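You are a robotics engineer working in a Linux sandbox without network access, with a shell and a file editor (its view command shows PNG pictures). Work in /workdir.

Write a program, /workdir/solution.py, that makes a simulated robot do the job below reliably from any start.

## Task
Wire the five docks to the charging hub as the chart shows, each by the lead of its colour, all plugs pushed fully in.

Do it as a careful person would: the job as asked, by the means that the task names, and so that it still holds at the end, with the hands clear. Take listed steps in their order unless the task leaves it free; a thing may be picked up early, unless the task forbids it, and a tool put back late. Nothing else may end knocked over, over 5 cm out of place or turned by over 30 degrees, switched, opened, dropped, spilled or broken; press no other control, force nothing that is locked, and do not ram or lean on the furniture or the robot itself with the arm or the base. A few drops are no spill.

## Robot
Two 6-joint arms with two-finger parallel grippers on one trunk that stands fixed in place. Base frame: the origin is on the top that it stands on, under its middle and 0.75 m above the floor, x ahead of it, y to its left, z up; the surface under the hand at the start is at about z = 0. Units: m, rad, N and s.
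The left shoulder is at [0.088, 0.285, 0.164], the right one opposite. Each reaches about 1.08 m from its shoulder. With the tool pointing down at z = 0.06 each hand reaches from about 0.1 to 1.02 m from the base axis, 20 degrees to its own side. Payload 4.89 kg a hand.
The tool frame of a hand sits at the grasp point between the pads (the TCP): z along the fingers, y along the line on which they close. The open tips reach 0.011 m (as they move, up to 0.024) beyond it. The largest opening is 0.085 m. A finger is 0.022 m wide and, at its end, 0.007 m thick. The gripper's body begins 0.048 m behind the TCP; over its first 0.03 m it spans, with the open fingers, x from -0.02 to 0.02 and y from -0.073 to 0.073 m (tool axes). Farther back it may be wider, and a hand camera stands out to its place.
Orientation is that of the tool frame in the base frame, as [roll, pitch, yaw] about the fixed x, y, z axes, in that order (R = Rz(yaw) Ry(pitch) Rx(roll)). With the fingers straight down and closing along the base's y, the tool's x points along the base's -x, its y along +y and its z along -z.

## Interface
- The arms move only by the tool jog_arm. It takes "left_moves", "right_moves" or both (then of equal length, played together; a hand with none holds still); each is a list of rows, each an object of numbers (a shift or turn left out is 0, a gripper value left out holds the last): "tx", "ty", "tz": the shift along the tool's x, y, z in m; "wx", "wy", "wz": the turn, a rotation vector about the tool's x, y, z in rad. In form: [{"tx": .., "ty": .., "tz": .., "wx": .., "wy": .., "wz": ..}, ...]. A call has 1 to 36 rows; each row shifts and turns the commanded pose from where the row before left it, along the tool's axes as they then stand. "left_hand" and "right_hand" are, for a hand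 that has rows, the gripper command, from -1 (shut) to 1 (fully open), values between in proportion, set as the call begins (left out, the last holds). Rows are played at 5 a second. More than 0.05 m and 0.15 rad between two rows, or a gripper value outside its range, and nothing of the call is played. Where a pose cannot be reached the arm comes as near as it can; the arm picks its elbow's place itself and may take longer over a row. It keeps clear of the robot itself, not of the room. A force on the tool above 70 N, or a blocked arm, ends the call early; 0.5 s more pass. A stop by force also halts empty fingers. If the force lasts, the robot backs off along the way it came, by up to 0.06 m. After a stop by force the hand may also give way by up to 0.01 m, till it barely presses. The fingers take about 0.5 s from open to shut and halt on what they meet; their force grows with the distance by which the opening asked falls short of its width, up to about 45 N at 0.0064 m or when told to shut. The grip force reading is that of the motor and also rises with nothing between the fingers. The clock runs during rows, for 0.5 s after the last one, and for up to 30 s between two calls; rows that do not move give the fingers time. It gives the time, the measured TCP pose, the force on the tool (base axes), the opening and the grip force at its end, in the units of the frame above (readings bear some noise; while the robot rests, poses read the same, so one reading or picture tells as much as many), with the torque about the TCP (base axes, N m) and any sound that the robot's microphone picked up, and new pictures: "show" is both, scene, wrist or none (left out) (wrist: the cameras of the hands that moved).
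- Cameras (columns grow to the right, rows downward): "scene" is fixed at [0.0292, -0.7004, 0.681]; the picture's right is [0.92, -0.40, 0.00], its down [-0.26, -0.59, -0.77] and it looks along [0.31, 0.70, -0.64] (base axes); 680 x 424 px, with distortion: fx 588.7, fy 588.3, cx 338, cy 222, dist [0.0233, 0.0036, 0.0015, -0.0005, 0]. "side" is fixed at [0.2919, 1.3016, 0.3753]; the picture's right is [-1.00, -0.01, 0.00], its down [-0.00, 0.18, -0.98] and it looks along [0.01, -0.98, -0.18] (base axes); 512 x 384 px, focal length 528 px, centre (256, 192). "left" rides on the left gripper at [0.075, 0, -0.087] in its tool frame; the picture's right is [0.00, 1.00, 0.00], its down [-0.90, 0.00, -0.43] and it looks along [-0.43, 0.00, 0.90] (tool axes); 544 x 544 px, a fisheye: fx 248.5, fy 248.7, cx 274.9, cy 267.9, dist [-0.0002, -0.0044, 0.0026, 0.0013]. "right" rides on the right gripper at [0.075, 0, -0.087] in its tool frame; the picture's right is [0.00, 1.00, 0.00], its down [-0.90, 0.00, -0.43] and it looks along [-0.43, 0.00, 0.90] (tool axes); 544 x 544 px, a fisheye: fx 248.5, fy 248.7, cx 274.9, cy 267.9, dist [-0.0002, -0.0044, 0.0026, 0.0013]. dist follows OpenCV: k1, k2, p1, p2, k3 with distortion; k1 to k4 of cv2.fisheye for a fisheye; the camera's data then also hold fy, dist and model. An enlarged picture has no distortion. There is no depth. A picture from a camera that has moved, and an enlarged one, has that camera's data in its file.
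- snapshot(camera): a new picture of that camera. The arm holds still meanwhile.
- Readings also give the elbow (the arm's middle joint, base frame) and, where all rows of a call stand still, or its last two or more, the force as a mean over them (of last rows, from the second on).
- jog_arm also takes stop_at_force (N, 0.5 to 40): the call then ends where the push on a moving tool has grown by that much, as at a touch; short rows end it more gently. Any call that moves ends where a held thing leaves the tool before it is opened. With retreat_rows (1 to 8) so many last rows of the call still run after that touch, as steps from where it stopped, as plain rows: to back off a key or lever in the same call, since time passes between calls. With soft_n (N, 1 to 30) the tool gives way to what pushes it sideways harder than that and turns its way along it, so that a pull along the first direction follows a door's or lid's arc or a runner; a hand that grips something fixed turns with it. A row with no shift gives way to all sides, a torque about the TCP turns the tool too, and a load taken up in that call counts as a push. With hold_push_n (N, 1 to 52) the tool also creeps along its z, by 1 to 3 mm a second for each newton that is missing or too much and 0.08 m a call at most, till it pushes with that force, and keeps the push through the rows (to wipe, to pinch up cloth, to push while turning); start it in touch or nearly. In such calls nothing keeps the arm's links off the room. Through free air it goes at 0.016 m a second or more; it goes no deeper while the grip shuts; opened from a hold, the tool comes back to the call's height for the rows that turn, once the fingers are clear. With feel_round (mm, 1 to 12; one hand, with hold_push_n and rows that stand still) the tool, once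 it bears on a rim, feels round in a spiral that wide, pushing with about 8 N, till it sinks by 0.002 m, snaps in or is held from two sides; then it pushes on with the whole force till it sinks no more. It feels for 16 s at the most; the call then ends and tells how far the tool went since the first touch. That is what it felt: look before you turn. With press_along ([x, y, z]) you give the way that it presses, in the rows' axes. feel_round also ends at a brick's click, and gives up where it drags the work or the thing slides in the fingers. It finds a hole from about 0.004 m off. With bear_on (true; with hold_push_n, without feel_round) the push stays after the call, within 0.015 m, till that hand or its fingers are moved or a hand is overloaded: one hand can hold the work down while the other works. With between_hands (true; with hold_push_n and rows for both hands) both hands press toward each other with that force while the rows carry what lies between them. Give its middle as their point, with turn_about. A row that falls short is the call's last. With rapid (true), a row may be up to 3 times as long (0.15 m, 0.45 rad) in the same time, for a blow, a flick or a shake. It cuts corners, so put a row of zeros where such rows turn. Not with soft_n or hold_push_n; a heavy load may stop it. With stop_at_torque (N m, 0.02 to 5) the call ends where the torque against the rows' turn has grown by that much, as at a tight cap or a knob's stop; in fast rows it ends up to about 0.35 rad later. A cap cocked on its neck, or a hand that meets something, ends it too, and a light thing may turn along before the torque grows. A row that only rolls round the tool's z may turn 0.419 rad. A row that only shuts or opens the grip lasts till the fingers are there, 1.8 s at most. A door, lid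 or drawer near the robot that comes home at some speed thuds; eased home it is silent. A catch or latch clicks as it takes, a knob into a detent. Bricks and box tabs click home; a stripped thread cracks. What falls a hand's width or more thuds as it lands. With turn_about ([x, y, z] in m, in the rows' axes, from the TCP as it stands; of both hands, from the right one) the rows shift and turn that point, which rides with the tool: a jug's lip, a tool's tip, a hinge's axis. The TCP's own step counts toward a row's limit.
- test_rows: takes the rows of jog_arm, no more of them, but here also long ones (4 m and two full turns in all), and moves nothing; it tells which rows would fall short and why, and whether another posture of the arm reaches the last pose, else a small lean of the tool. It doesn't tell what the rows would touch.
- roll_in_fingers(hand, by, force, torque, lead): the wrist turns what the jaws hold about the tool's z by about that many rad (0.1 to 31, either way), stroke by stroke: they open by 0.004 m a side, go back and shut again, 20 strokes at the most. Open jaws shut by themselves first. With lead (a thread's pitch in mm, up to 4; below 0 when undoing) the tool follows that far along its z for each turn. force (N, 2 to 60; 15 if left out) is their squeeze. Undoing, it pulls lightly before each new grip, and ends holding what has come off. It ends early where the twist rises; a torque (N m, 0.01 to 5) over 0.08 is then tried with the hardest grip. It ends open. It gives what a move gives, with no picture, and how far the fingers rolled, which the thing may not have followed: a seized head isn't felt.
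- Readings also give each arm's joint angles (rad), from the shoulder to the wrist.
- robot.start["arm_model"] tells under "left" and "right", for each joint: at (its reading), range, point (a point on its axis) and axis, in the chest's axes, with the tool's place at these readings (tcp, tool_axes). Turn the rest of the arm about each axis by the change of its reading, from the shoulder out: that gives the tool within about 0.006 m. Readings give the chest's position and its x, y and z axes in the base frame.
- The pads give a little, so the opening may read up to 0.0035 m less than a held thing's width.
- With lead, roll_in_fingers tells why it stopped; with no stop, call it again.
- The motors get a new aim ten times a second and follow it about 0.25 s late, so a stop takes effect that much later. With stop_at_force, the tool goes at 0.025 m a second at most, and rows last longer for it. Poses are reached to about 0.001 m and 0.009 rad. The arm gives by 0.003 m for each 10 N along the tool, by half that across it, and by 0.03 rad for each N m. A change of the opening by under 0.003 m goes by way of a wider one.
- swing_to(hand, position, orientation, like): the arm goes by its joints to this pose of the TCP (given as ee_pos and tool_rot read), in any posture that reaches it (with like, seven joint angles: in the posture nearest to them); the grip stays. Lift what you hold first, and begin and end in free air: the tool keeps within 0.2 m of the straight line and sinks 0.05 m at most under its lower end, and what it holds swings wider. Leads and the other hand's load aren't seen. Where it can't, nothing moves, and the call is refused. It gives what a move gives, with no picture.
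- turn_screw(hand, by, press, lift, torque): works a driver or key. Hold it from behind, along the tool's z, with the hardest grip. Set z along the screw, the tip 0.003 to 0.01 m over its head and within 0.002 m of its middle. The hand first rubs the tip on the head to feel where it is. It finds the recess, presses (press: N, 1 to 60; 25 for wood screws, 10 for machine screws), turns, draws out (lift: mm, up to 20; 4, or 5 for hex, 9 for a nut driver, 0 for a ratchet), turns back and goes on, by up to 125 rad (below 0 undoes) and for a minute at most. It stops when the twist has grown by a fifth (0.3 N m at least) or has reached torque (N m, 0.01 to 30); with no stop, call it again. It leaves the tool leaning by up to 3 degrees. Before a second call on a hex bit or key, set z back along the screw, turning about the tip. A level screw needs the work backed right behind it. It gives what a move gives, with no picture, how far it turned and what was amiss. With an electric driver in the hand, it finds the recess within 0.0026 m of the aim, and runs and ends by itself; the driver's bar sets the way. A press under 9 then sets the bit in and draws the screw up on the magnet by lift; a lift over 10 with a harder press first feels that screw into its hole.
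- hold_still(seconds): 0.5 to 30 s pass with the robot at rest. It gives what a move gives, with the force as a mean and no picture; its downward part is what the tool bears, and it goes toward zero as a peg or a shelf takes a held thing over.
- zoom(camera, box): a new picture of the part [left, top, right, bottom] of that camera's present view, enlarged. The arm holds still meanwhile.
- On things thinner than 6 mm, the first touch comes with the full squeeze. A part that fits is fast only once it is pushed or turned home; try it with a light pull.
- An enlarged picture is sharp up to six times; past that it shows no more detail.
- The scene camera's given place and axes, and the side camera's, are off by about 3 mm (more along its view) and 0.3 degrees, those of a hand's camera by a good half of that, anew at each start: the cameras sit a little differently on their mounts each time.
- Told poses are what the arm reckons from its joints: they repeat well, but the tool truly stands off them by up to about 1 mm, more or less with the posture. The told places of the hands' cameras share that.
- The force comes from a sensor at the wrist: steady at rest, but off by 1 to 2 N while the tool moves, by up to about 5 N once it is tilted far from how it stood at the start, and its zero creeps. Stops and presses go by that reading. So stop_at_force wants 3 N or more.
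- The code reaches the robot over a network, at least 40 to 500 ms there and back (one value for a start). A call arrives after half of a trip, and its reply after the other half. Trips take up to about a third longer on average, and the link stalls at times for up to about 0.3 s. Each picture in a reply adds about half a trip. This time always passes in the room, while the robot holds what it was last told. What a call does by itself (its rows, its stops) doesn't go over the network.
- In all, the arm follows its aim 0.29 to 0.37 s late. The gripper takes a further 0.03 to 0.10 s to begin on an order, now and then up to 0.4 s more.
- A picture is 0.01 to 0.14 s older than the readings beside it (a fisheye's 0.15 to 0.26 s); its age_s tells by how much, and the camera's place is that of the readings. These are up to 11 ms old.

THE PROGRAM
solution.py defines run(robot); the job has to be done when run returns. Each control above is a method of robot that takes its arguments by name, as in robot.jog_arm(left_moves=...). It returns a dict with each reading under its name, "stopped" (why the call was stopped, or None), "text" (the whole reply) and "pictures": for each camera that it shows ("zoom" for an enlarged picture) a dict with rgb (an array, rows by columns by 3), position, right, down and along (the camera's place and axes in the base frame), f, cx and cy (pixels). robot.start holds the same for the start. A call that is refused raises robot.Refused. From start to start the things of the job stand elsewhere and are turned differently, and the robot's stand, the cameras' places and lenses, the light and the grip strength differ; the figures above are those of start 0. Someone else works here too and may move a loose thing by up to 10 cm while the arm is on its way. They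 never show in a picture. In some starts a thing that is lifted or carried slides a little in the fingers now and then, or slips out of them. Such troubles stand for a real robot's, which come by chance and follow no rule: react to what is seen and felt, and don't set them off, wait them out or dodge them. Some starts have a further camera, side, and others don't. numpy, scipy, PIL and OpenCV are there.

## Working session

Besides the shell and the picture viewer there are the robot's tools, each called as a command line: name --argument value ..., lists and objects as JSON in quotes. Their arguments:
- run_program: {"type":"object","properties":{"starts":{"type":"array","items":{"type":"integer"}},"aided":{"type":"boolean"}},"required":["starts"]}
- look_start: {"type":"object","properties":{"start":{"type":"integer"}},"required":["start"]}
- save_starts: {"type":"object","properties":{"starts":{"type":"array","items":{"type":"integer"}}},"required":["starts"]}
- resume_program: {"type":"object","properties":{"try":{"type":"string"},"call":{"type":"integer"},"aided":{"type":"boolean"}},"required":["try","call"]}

Start 0 reads:
clock: 0.0
left_ee_pos: [0.569, 0.3872, 0.3359]
left_tool_rot: [3.142, 0.0, 3.142]
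left_force: [0.0, 0.0, 0.0]
left_torque: [0.0, 0.0, 0.0]
left_grip_width: 0.0851
left_finger_force: 0.1
left_joint angles: [-0.201, 0.002, 0.0, 1.597, 1.599, 1.571, -0.201]
left_elbow: [0.0622, 0.4128, 0.589]
right_ee_pos: [0.551, -0.1065, 0.3172]
right_tool_rot: [-3.141, 0.002, -3.141]
right_force: [0.0, 0.0, 0.0]
right_torque: [0.0, 0.0, 0.0]
right_grip_width: 0.0851
right_finger_force: 0.2
right_joint angles: [0.337, 0.178, 0.0, 1.452, 1.632, 1.571, 0.337]
right_elbow: [0.1288, -0.389, 0.5821]
chest position: [0.0, 0.0, 0.1639]
chest axes: [[1.0, 0.0, 0.0], [0.0, 1.0, 0.0], [0.0, 0.0, 1.0]]
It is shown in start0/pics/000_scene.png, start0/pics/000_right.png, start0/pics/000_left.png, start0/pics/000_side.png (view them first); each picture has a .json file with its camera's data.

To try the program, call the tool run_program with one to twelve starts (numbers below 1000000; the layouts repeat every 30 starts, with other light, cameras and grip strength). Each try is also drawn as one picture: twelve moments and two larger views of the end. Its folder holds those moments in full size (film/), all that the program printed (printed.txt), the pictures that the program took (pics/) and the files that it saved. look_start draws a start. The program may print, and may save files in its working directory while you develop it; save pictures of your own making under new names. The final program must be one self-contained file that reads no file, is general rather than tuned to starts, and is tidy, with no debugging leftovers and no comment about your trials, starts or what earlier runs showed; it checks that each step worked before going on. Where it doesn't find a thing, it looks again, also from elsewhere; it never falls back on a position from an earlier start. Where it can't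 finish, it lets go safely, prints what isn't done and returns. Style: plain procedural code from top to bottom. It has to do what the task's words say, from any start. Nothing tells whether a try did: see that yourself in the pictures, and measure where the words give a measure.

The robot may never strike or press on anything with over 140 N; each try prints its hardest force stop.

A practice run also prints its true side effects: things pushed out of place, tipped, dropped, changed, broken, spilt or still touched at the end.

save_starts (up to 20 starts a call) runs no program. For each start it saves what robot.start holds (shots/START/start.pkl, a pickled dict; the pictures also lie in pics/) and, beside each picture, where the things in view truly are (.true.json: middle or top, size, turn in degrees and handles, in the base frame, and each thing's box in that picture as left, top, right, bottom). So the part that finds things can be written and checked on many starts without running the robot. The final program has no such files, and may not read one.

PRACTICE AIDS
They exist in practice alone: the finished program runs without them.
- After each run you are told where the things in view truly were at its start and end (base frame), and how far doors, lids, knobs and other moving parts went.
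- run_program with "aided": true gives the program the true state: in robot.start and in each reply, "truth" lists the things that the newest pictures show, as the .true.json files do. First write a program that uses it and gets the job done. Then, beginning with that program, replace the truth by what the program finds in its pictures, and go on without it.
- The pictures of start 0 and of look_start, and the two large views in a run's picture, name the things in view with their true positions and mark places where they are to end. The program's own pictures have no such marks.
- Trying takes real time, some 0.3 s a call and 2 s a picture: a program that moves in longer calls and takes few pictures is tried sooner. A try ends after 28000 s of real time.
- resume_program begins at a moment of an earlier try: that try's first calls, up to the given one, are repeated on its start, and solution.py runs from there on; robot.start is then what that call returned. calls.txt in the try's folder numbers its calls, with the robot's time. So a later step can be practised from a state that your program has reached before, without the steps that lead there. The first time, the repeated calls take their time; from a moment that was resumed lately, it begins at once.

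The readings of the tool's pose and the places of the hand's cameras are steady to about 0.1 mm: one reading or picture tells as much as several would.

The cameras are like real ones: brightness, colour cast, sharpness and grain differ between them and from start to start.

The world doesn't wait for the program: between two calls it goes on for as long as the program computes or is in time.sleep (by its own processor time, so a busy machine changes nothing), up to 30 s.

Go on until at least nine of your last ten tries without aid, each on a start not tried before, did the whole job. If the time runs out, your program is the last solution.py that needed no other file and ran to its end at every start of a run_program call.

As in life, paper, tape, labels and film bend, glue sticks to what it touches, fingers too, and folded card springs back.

```bash
cd /workdir; ls -laR . | head -50; cat start0/pics/*.json; nproc; free -g; python3 -c "import cv2, scipy, numpy; print(cv2.__version__, scipy.__version__, numpy.__version__)"
```

```text
.:
total 16
drwxr-xr-x  4 agent agent 4096 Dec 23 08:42 .
drwxr-xr-x 22 root  root  4096 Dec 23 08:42 ..
drwxr-xr-x  2 agent agent 4096 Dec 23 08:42 pics
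drwxr-xr-x  3 agent agent 4096 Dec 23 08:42 start0

./pics:
total 8
drwxr-xr-x 2 agent agent 4096 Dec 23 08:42 .
drwxr-xr-x 4 agent agent 4096 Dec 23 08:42 ..

./start0:
total 12
drwxr-xr-x 3 agent agent 4096 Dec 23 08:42 .
drwxr-xr-x 4 agent agent 4096 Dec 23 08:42 ..
drwxr-xr-x 2 agent agent 4096 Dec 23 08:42 pics

./start0/pics:
total 1448
drwxr-xr-x 2 agent agent   4096 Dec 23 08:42 .
drwxr-xr-x 3 agent agent   4096 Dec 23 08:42 ..
-rw-r--r-- 1 agent agent    270 Jan  1  1970 000_left.json
-rw-r--r-- 1 agent agent 372172 Jan  1  1970 000_left.png
-rw-r--r-- 1 agent agent    274 Jan  1  1970 000_right.json
-rw-r--r-- 1 agent agent 373380 Jan  1  1970 000_right.png
-rw-r--r-- 1 agent agent    275 Jan  1  1970 000_scene.json
-rw-r--r-- 1 agent agent 457113 Jan  1  1970 000_scene.png
-rw-r--r-- 1 agent agent    195 Jan  1  1970 000_side.json
-rw-r--r-- 1 agent agent 247354 Jan  1  1970 000_side.png
{"position": [0.4934, 0.3873, 0.423], "right": [-0.001, 1.0, 0.0018], "down": [0.9024, 0.0002, 0.4309], "along": [0.4309, 0.0021, -0.9024], "f": 248.5, "cx": 274.9, "cy": 267.9, "fy": 248.7, "dist": [-0.0002, -0.0044, 0.0026, 0.0013], "model": "fisheye", "age_s": 0.217}{"position": [0.4762, -0.1058, 0.4039], "right": [-0.0006, 1.0, 0.0024], "down": [0.9018, -0.0005, 0.4321], "along": [0.4322, 0.0024, -0.9018], "f": 248.5, "cx": 274.9, "cy": 267.9, "fy": 248.7, "dist": [-0.0002, -0.0044, 0.0026, 0.0013], "model": "fisheye", "age_s": 0.209}{"position": [0.0292, -0.7004, 0.681], "right": [0.916, -0.4012, 0.0], "down": [-0.2578, -0.5885, -0.7663], "along": [0.3075, 0.7019, -0.6425], "f": 588.7, "cx": 338.0, "cy": 222.0, "fy": 588.3, "dist": [0.0233, 0.0036, 0.0015, -0.0005, 0], "model": "radial", "age_s": 0.022}{"position": [0.2919, 1.3016, 0.3753], "right": [-1.0, -0.0087, 0.0],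 "down": [-0.0016, 0.1777, -0.9841], "along": [0.0086, -0.984, -0.1778], "f": 527.5, "cx": 256.0, "cy": 192.0, "age_s": 0.047}2
               total        used        free      shared  buff/cache   available
Mem:               3           0           3           0           0           3
Swap:              0           0           0
4.12.0 1.16.1 2.3.5
```

View /workdir/start0/pics/000_scene.png

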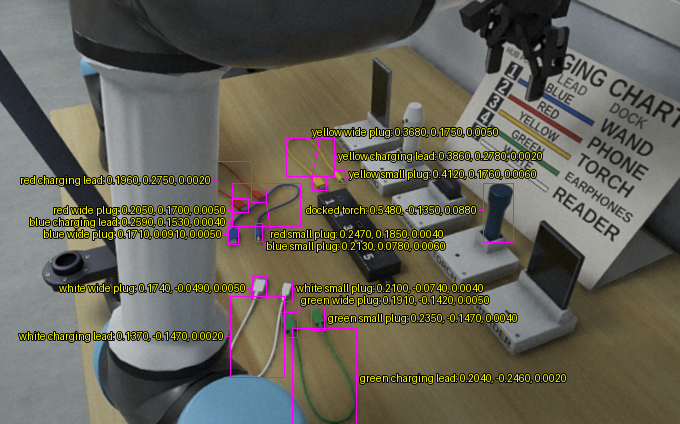

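View /workdir/start0/pics/000_right.png

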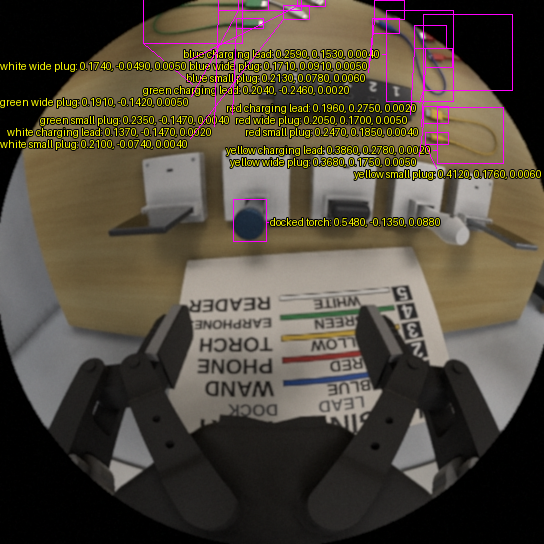

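View /workdir/start0/pics/000_left.png

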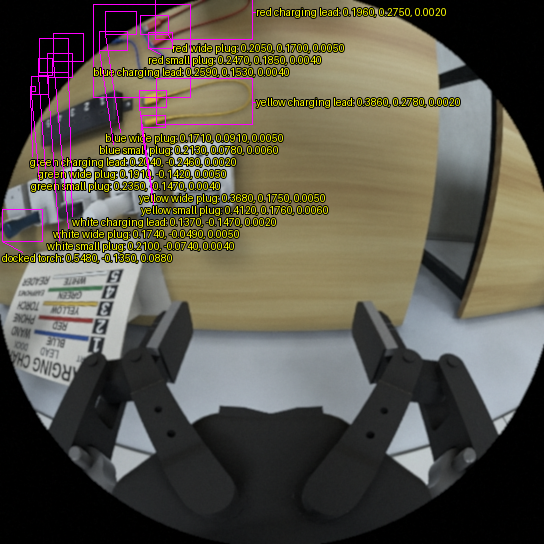

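View /workdir/start0/pics/000_side.png

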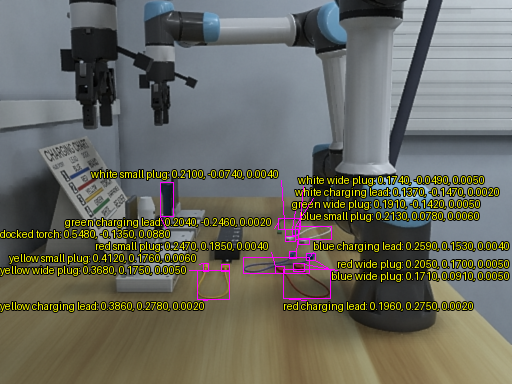

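save_starts --starts '[0,1,2,3,4,5,6,7,8,9,10,11,12,13,14,15,16,17,18,19]'

```text
shots/0: start.pkl, pics/000_scene.true.json, pics/000_right.true.json, pics/000_left.true.json, pics/000_side.true.json
shots/1: start.pkl, pics/000_scene.true.json, pics/000_right.true.json, pics/000_left.true.json, pics/000_side.true.json
shots/2: start.pkl, pics/000_scene.true.json, pics/000_right.true.json, pics/000_left.true.json, pics/000_side.true.json
shots/3: start.pkl, pics/000_scene.true.json, pics/000_right.true.json, pics/000_left.true.json, pics/000_side.true.json
shots/4: start.pkl, pics/000_scene.true.json, pics/000_right.true.json, pics/000_left.true.json, pics/000_side.true.json
shots/5: start.pkl, pics/000_scene.true.json, pics/000_right.true.json, pics/000_left.true.json, pics/000_side.true.json
shots/6: start.pkl, pics/000_scene.true.json, pics/000_right.true.json, pics/000_left.true.json, pics/000_side.true.json
shots/7: start.pkl, pics/000_scene.true.json, pics/000_right.true.json, pics/000_left.true.json, pics/000_side.true.json
shots/8: start.pkl, pics/000_scene.true.json, pics/000_right.true.json, pics/000_left.true.json, pics/000_side.true.json
shots/9: start.pkl, pics/000_scene.true.json, pics/000_right.true.json, pics/000_left.true.json, pics/000_side.true.json
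shots/10: start.pkl, pics/000_scene.true.json, pics/000_right.true.json, pics/000_left.true.json, pics/000_side.true.json
shots/11: start.pkl, pics/000_scene.true.json, pics/000_right.true.json, pics/000_left.true.json, pics/000_side.true.json
shots/12: start.pkl, pics/000_scene.true.json, pics/000_right.true.json, pics/000_left.true.json, pics/000_side.true.json
shots/13: start.pkl, pics/000_scene.true.json, pics/000_right.true.json, pics/000_left.true.json, pics/000_side.true.json
shots/14: start.pkl, pics/000_scene.true.json, pics/000_right.true.json, pics/000_left.true.json, pics/000_side.true.json
shots/15: start.pkl, pics/000_scene.true.json, pics/000_right.true.json, pics/000_left.true.json, pics/000_side.true.json
shots/16: start.pkl, pics/000_scene.true.json, pics/000_right.true.json, pics/000_left.true.json, pics/000_side.true.json
shots/17: start.pkl, pics/000_scene.true.json, pics/000_right.true.json, pics/000_left.true.json, pics/000_side.true.json
shots/18: start.pkl, pics/000_scene.true.json, pics/000_right.true.json, pics/000_left.true.json, pics/000_side.true.json
shots/19: start.pkl, pics/000_scene.true.json, pics/000_right.true.json, pics/000_left.true.json, pics/000_side.true.json
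```

look_start --start 1

```text
clock: 0.0
left_ee_pos: [0.564, 0.1883, 0.2525]
left_tool_rot: [3.142, 0.0, -3.141]
left_force: [0.0, 0.0, 0.0]
left_torque: [0.0, 0.0, 0.0]
left_grip_width: 0.0851
left_finger_force: 0.1
left_joint angles: [0.187, 0.134, 0.0, 1.669, 1.803, 1.571, 0.187]
left_elbow: [0.115, 0.403, 0.5849]
right_ee_pos: [0.6236, -0.3992, 0.3468]
right_tool_rot: [3.142, 0.0, -3.142]
right_force: [0.0, 0.0, 0.0]
right_torque: [0.0, 0.0, 0.0]
right_grip_width: 0.0851
right_finger_force: 0.1
right_joint angles: [-0.202, 0.131, 0.0, 1.429, 1.562, 1.571, -0.202]
right_elbow: [0.116, -0.424, 0.5851]
chest position: [-0.0001, -0.0001, 0.1641]
chest axes: [[1.0, -0.0002, 0.0], [0.0002, 1.0, 0.0], [0.0, 0.0, 1.0]]
pictures: runs/002_start1/pics/000_scene.png, runs/002_start1/pics/000_right.png, runs/002_start1/pics/000_left.png, runs/002_start1/pics/000_side.png
```

save_starts --starts '[20,21,22,23,24,25,26,27,28,29]'

```text
shots/20: start.pkl, pics/000_scene.true.json, pics/000_right.true.json, pics/000_left.true.json, pics/000_side.true.json
shots/21: start.pkl, pics/000_scene.true.json, pics/000_right.true.json, pics/000_left.true.json, pics/000_side.true.json
shots/22: start.pkl, pics/000_scene.true.json, pics/000_right.true.json, pics/000_left.true.json, pics/000_side.true.json
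shots/23: start.pkl, pics/000_scene.true.json, pics/000_right.true.json, pics/000_left.true.json, pics/000_side.true.json
shots/24: start.pkl, pics/000_scene.true.json, pics/000_right.true.json, pics/000_left.true.json, pics/000_side.true.json
shots/25: start.pkl, pics/000_scene.true.json, pics/000_right.true.json, pics/000_left.true.json, pics/000_side.true.json
shots/26: start.pkl, pics/000_scene.true.json, pics/000_right.true.json, pics/000_left.true.json, pics/000_side.true.json
shots/27: start.pkl, pics/000_scene.true.json, pics/000_right.true.json, pics/000_left.true.json, pics/000_side.true.json
shots/28: start.pkl, pics/000_scene.true.json, pics/000_right.true.json, pics/000_left.true.json, pics/000_side.true.json
shots/29: start.pkl, pics/000_scene.true.json, pics/000_right.true.json, pics/000_left.true.json, pics/000_side.true.json
```

```bash
cd /workdir; ls shots/0 shots/0/pics; cat shots/0/pics/000_scene.true.json; python3 -c "
import pickle
s=pickle.load(open('shots/0/start.pkl','rb'))
for k,v in s.items():
    if k=='pictures':
        for c,p in v.items(): print(c,{a:(b if a!='rgb' else b.shape) for a,b in p.items()})
    else: print(k,v)
"; pip list 2>/dev/null; fc-list | head -30
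```

```text
shots/0:
pics
start.pkl

shots/0/pics:
000_left.json
000_left.png
000_left.true.json
000_right.json
000_right.png
000_right.true.json
000_scene.json
000_scene.png
000_scene.true.json
000_side.json
000_side.png
000_side.true.json
{"time_s": 0.0, "things": [{"name": "red charging lead", "centre": [0.196, 0.275, 0.002], "corners": [[0.241, 0.203, 0.004], [0.193, 0.342, 0.002], [0.16, 0.331, 0.002], [0.199, 0.19, 0.005]], "top_z": 0.005, "box": [217, 161, 251, 199]}, {"name": "red wide plug", "centre": [0.205, 0.17, 0.005], "size": [0.017, 0.009, 0.045], "yaw": -163.0, "tilt": 90, "foot_top_z": [0.0, 0.009], "box": [232, 198, 248, 212]}, {"name": "red small plug", "centre": [0.247, 0.185, 0.004], "size": [0.013, 0.008, 0.042], "yaw": -163.0, "tilt": 90, "foot_top_z": [0.0, 0.008], "box": [251, 189, 266, 202]}, {"name": "blue charging lead", "centre": [0.259, 0.153, 0.004], "corners": [[0.325, 0.171, 0.002], [0.31, 0.198, 0.003], [0.178, 0.114, 0.004], [0.219, 0.098, 0.005]], "top_z": 0.007, "box": [232, 183, 300, 226]}, {"name": "blue wide plug", "centre": [0.171, 0.091, 0.005], "size": [0.017, 0.009, 0.045], "yaw": 164.0, "tilt": 90, "foot_top_z": [0.0, 0.009], "box": [228, 226, 238, 244]}, {"name": "blue small plug", "centre": [0.213, 0.078, 0.006], "size": [0.011, 0.011, 0.046], "yaw": 164.0, "tilt": 90, "foot_top_z": [0.0, 0.011], "box": [255, 223, 262, 241]}, {"name": "green charging lead", "centre": [0.204, -0.246, 0.002], "corners": [[0.233, -0.166, 0.004], [0.189, -0.162, 0.005], [0.18, -0.308, 0.002], [0.215, -0.312, 0.002]], "top_z": 0.005, "box": [292, 328, 356, 424]}, {"name": "green wide plug", "centre": [0.191, -0.142, 0.005], "size": [0.017, 0.009, 0.045], "yaw": -5.0, "tilt": 90, "foot_top_z": [0.0, 0.009], "box": [281, 312, 297, 337]}, {"name":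 "green small plug", "centre": [0.235, -0.147, 0.004], "size": [0.013, 0.008, 0.042], "yaw": -5.0, "tilt": 90, "foot_top_z": [0.0, 0.008], "box": [311, 307, 324, 330]}, {"name": "yellow charging lead", "centre": [0.386, 0.278, 0.002], "corners": [[0.411, 0.197, 0.005], [0.401, 0.343, 0.002], [0.366, 0.342, 0.002], [0.367, 0.195, 0.005]], "top_z": 0.005, "box": [286, 138, 334, 176]}, {"name": "yellow wide plug", "centre": [0.368, 0.175, 0.005], "size": [0.017, 0.009, 0.045], "yaw": -178.0, "tilt": 90, "foot_top_z": [0.0, 0.009], "box": [312, 176, 326, 190]}, {"name": "yellow small plug", "centre": [0.412, 0.176, 0.006], "size": [0.011, 0.011, 0.046], "yaw": -178.0, "tilt": 90, "foot_top_z": [0.0, 0.011], "box": [333, 170, 345, 183]}, {"name": "white charging lead", "centre": [0.137, -0.147, 0.002], "corners": [[0.2, -0.09, 0.004], [0.163, -0.066, 0.005], [0.087, -0.192, 0.002], [0.116, -0.211, 0.002]], "top_z": 0.005, "box": [230, 296, 284, 377]}, {"name": "white wide plug", "centre": [0.174, -0.049, 0.005], "size": [0.017, 0.009, 0.045], "yaw": -33.0, "tilt": 90, "foot_top_z": [0.0, 0.009], "box": [252, 276, 266, 299]}, {"name": "white small plug", "centre": [0.21, -0.074, 0.004], "size": [0.013, 0.008, 0.042], "yaw": -33.0, "tilt": 90, "foot_top_z": [0.0, 0.008], "box": [281, 281, 292, 301]}, {"name": "docked torch", "centre": [0.548, -0.135, 0.088], "size": [0.036, 0.036, 0.115], "yaw": -90.0, "tilt": 0, "foot_top_z": [0.03, 0.145], "box": [483, 183, 513, 242]}]}stopped None
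text clock: 0.0
left_ee_pos: [0.569, 0.3872, 0.3359]
left_tool_rot: [3.142, 0.0, 3.142]
left_force: [0.0, 0.0, 0.0]
left_torque: [0.0, 0.0, 0.0]
left_grip_width: 0.0851
left_finger_force: 0.1
left_joint angles: [-0.201, 0.002, 0.0, 1.597, 1.599, 1.571, -0.201]
left_elbow: [0.0622, 0.4128, 0.589]
right_ee_pos: [0.551, -0.1065, 0.3172]
right_tool_rot: [-3.141, 0.002, -3.141]
right_force: [0.0, 0.0, 0.0]
right_torque: [0.0, 0.0, 0.0]
right_grip_width: 0.0851
right_finger_force: 0.2
right_joint angles: [0.337, 0.178, 0.0, 1.452, 1.632, 1.571, 0.337]
right_elbow: [0.1288, -0.389, 0.5821]
chest position: [0.0, 0.0, 0.1639]
chest axes: [[1.0, 0.0, 0.0], [0.0, 1.0, 0.0], [0.0, 0.0, 1.0]]
clock 0.0
left_ee_pos [0.569, 0.3872, 0.3359]
left_tool_rot [3.142, 0.0, 3.142]
left_force [0.0, 0.0, 0.0]
left_torque [0.0, 0.0, 0.0]
left_grip_width 0.0851
left_finger_force 0.1
left_joint angles [-0.201, 0.002, 0.0, 1.597, 1.599, 1.571, -0.201]
left_elbow [0.0622, 0.4128, 0.589]
right_ee_pos [0.551, -0.1065, 0.3172]
right_tool_rot [-3.141, 0.002, -3.141]
right_force [0.0, 0.0, 0.0]
right_torque [0.0, 0.0, 0.0]
right_grip_width 0.0851
right_finger_force 0.2
right_joint angles [0.337, 0.178, 0.0, 1.452, 1.632, 1.571, 0.337]
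right_elbow [0.1288, -0.389, 0.5821]
chest position [0.0, 0.0, 0.1639]
chest axes [[1.0, 0.0, 0.0], [0.0, 1.0, 0.0], [0.0, 0.0, 1.0]]
scene {'position': array([ 0.0292, -0.7004,  0.681 ]), 'right': array([ 0.916 , -0.4012,  0.    ]), 'down': array([-0.2578, -0.5885, -0.7663]), 'along': array([ 0.3075,  0.7019, -0.6425]), 'f': 588.7, 'cx': 338.0, 'cy': 222.0, 'fy': 588.3, 'dist': array([ 0.0233,  0.0036,  0.0015, -0.0005,  0.    ]), 'model': 'radial', 'age_s': 0.022, 'rgb': (424, 680, 3)}
right {'position': array([ 0.4762, -0.1058,  0.4039]), 'right': array([-6.0e-04,  1.0e+00,  2.4e-03]), 'down': array([ 9.018e-01, -5.000e-04,  4.321e-01]), 'along': array([ 0.4322,  0.0024, -0.9018]), 'f': 248.5, 'cx': 274.9, 'cy': 267.9, 'fy': 248.7, 'dist': array([-0.0002, -0.0044,  0.0026,  0.0013]), 'model': 'fisheye', 'age_s': 0.209, 'rgb': (544, 544, 3)}
left {'position': array([0.4934, 0.3873, 0.423 ]), 'right': array([-0.001 ,  1.    ,  0.0018]), 'down': array([9.024e-01, 2.000e-04, 4.309e-01]), 'along': array([ 0.4309,  0.0021, -0.9024]), 'f': 248.5, 'cx': 274.9, 'cy': 267.9, 'fy': 248.7, 'dist': array([-0.0002, -0.0044,  0.0026,  0.0013]), 'model': 'fisheye', 'age_s': 0.217, 'rgb': (544, 544, 3)}
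side {'position': array([0.2919, 1.3016, 0.3753]), 'right': array([-1.    , -0.0087,  0.    ]), 'down': array([-0.0016,  0.1777, -0.9841]), 'along': array([ 0.0086, -0.984 , -0.1778]), 'f': 527.5, 'cx': 256.0, 'cy': 192.0, 'age_s': 0.047, 'rgb': (384, 512, 3)}
arm_model {'left': {'at': [-0.20141, 0.00105, 0.0, 1.59785, 1.59837, 1.5708, -0.20106], 'range': [[-2.96706, 2.96706], [-1.65806, 1.95477], [0.0, 0.0], [0.03491, 2.86234], [-1.15192, 4.76475], [-2.96706, 2.96706], [-3.05433, 3.05433]], 'point': [[0.06, 0.42, 0.0], [0.0876, 0.2848, 0.0], [0.0876, 0.2848, 0.0], [0.0618, 0.4132, 0.425], [0.4457, 0.4916, 0.4141], [0.4711, 0.3671, 0.4141], [0.5691, 0.3871, 0.3141]], 'axis': [[0.0, 0.0, -1.0], [-0.2, 0.9798, 0.0], [0.0, 0.0, 0.0], [-0.2, 0.9798, 0.0], [0.2, -0.9798, 0.0], [0.9798, 0.2, -0.0003], [0.0003, 0.0001, 1.0]], 'slides': [False, False, False, False, False, False, False], 'tcp': [0.569, 0.3871, 0.172], 'tool_axes': [[-1.0, -0.0003, 0.0003], [-0.0003, 1.0, -0.0001], [-0.0003, -0.0001, -1.0]]}, 'right': {'at': [0.33615, 0.17802, 0.0, 1.45229, 1.63188, 1.57062, 0.33615], 'range': [[-2.96706, 2.96706], [-1.65806, 1.95477], [0.0, 0.0], [0.03491, 2.86234], [-1.15192, 4.76475], [-2.96706, 2.96706], [-3.05433, 3.05433]], 'point': [[0.06, -0.42, 0.0], [0.0145, -0.2897, 0.0], [0.0145, -0.2897, 0.0], [0.1288, -0.3886, 0.4183], [0.4982, -0.2595, 0.395], [0.4563, -0.1396, 0.395], [0.5508, -0.1066, 0.2951]], 'axis': [[0.0, 0.0, 1.0], [-0.3298, 0.9441, 0.0], [0.0, 0.0, 0.0], [-0.3298, 0.9441, 0.0], [0.3298, -0.9441, 0.0], [-0.9441, -0.3298, -0.0015], [0.0014, 0.0007, -1.0]], 'slides': [False, False, False, False, False, False, False], 'tcp': [0.551, -0.1065, 0.1531], 'tool_axes': [[-1.0, 0.0001, -0.0014], [0.0001, 1.0, 0.0007], [0.0014, 0.0007, -1.0]]}}bash: fc-list: command not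 found
```

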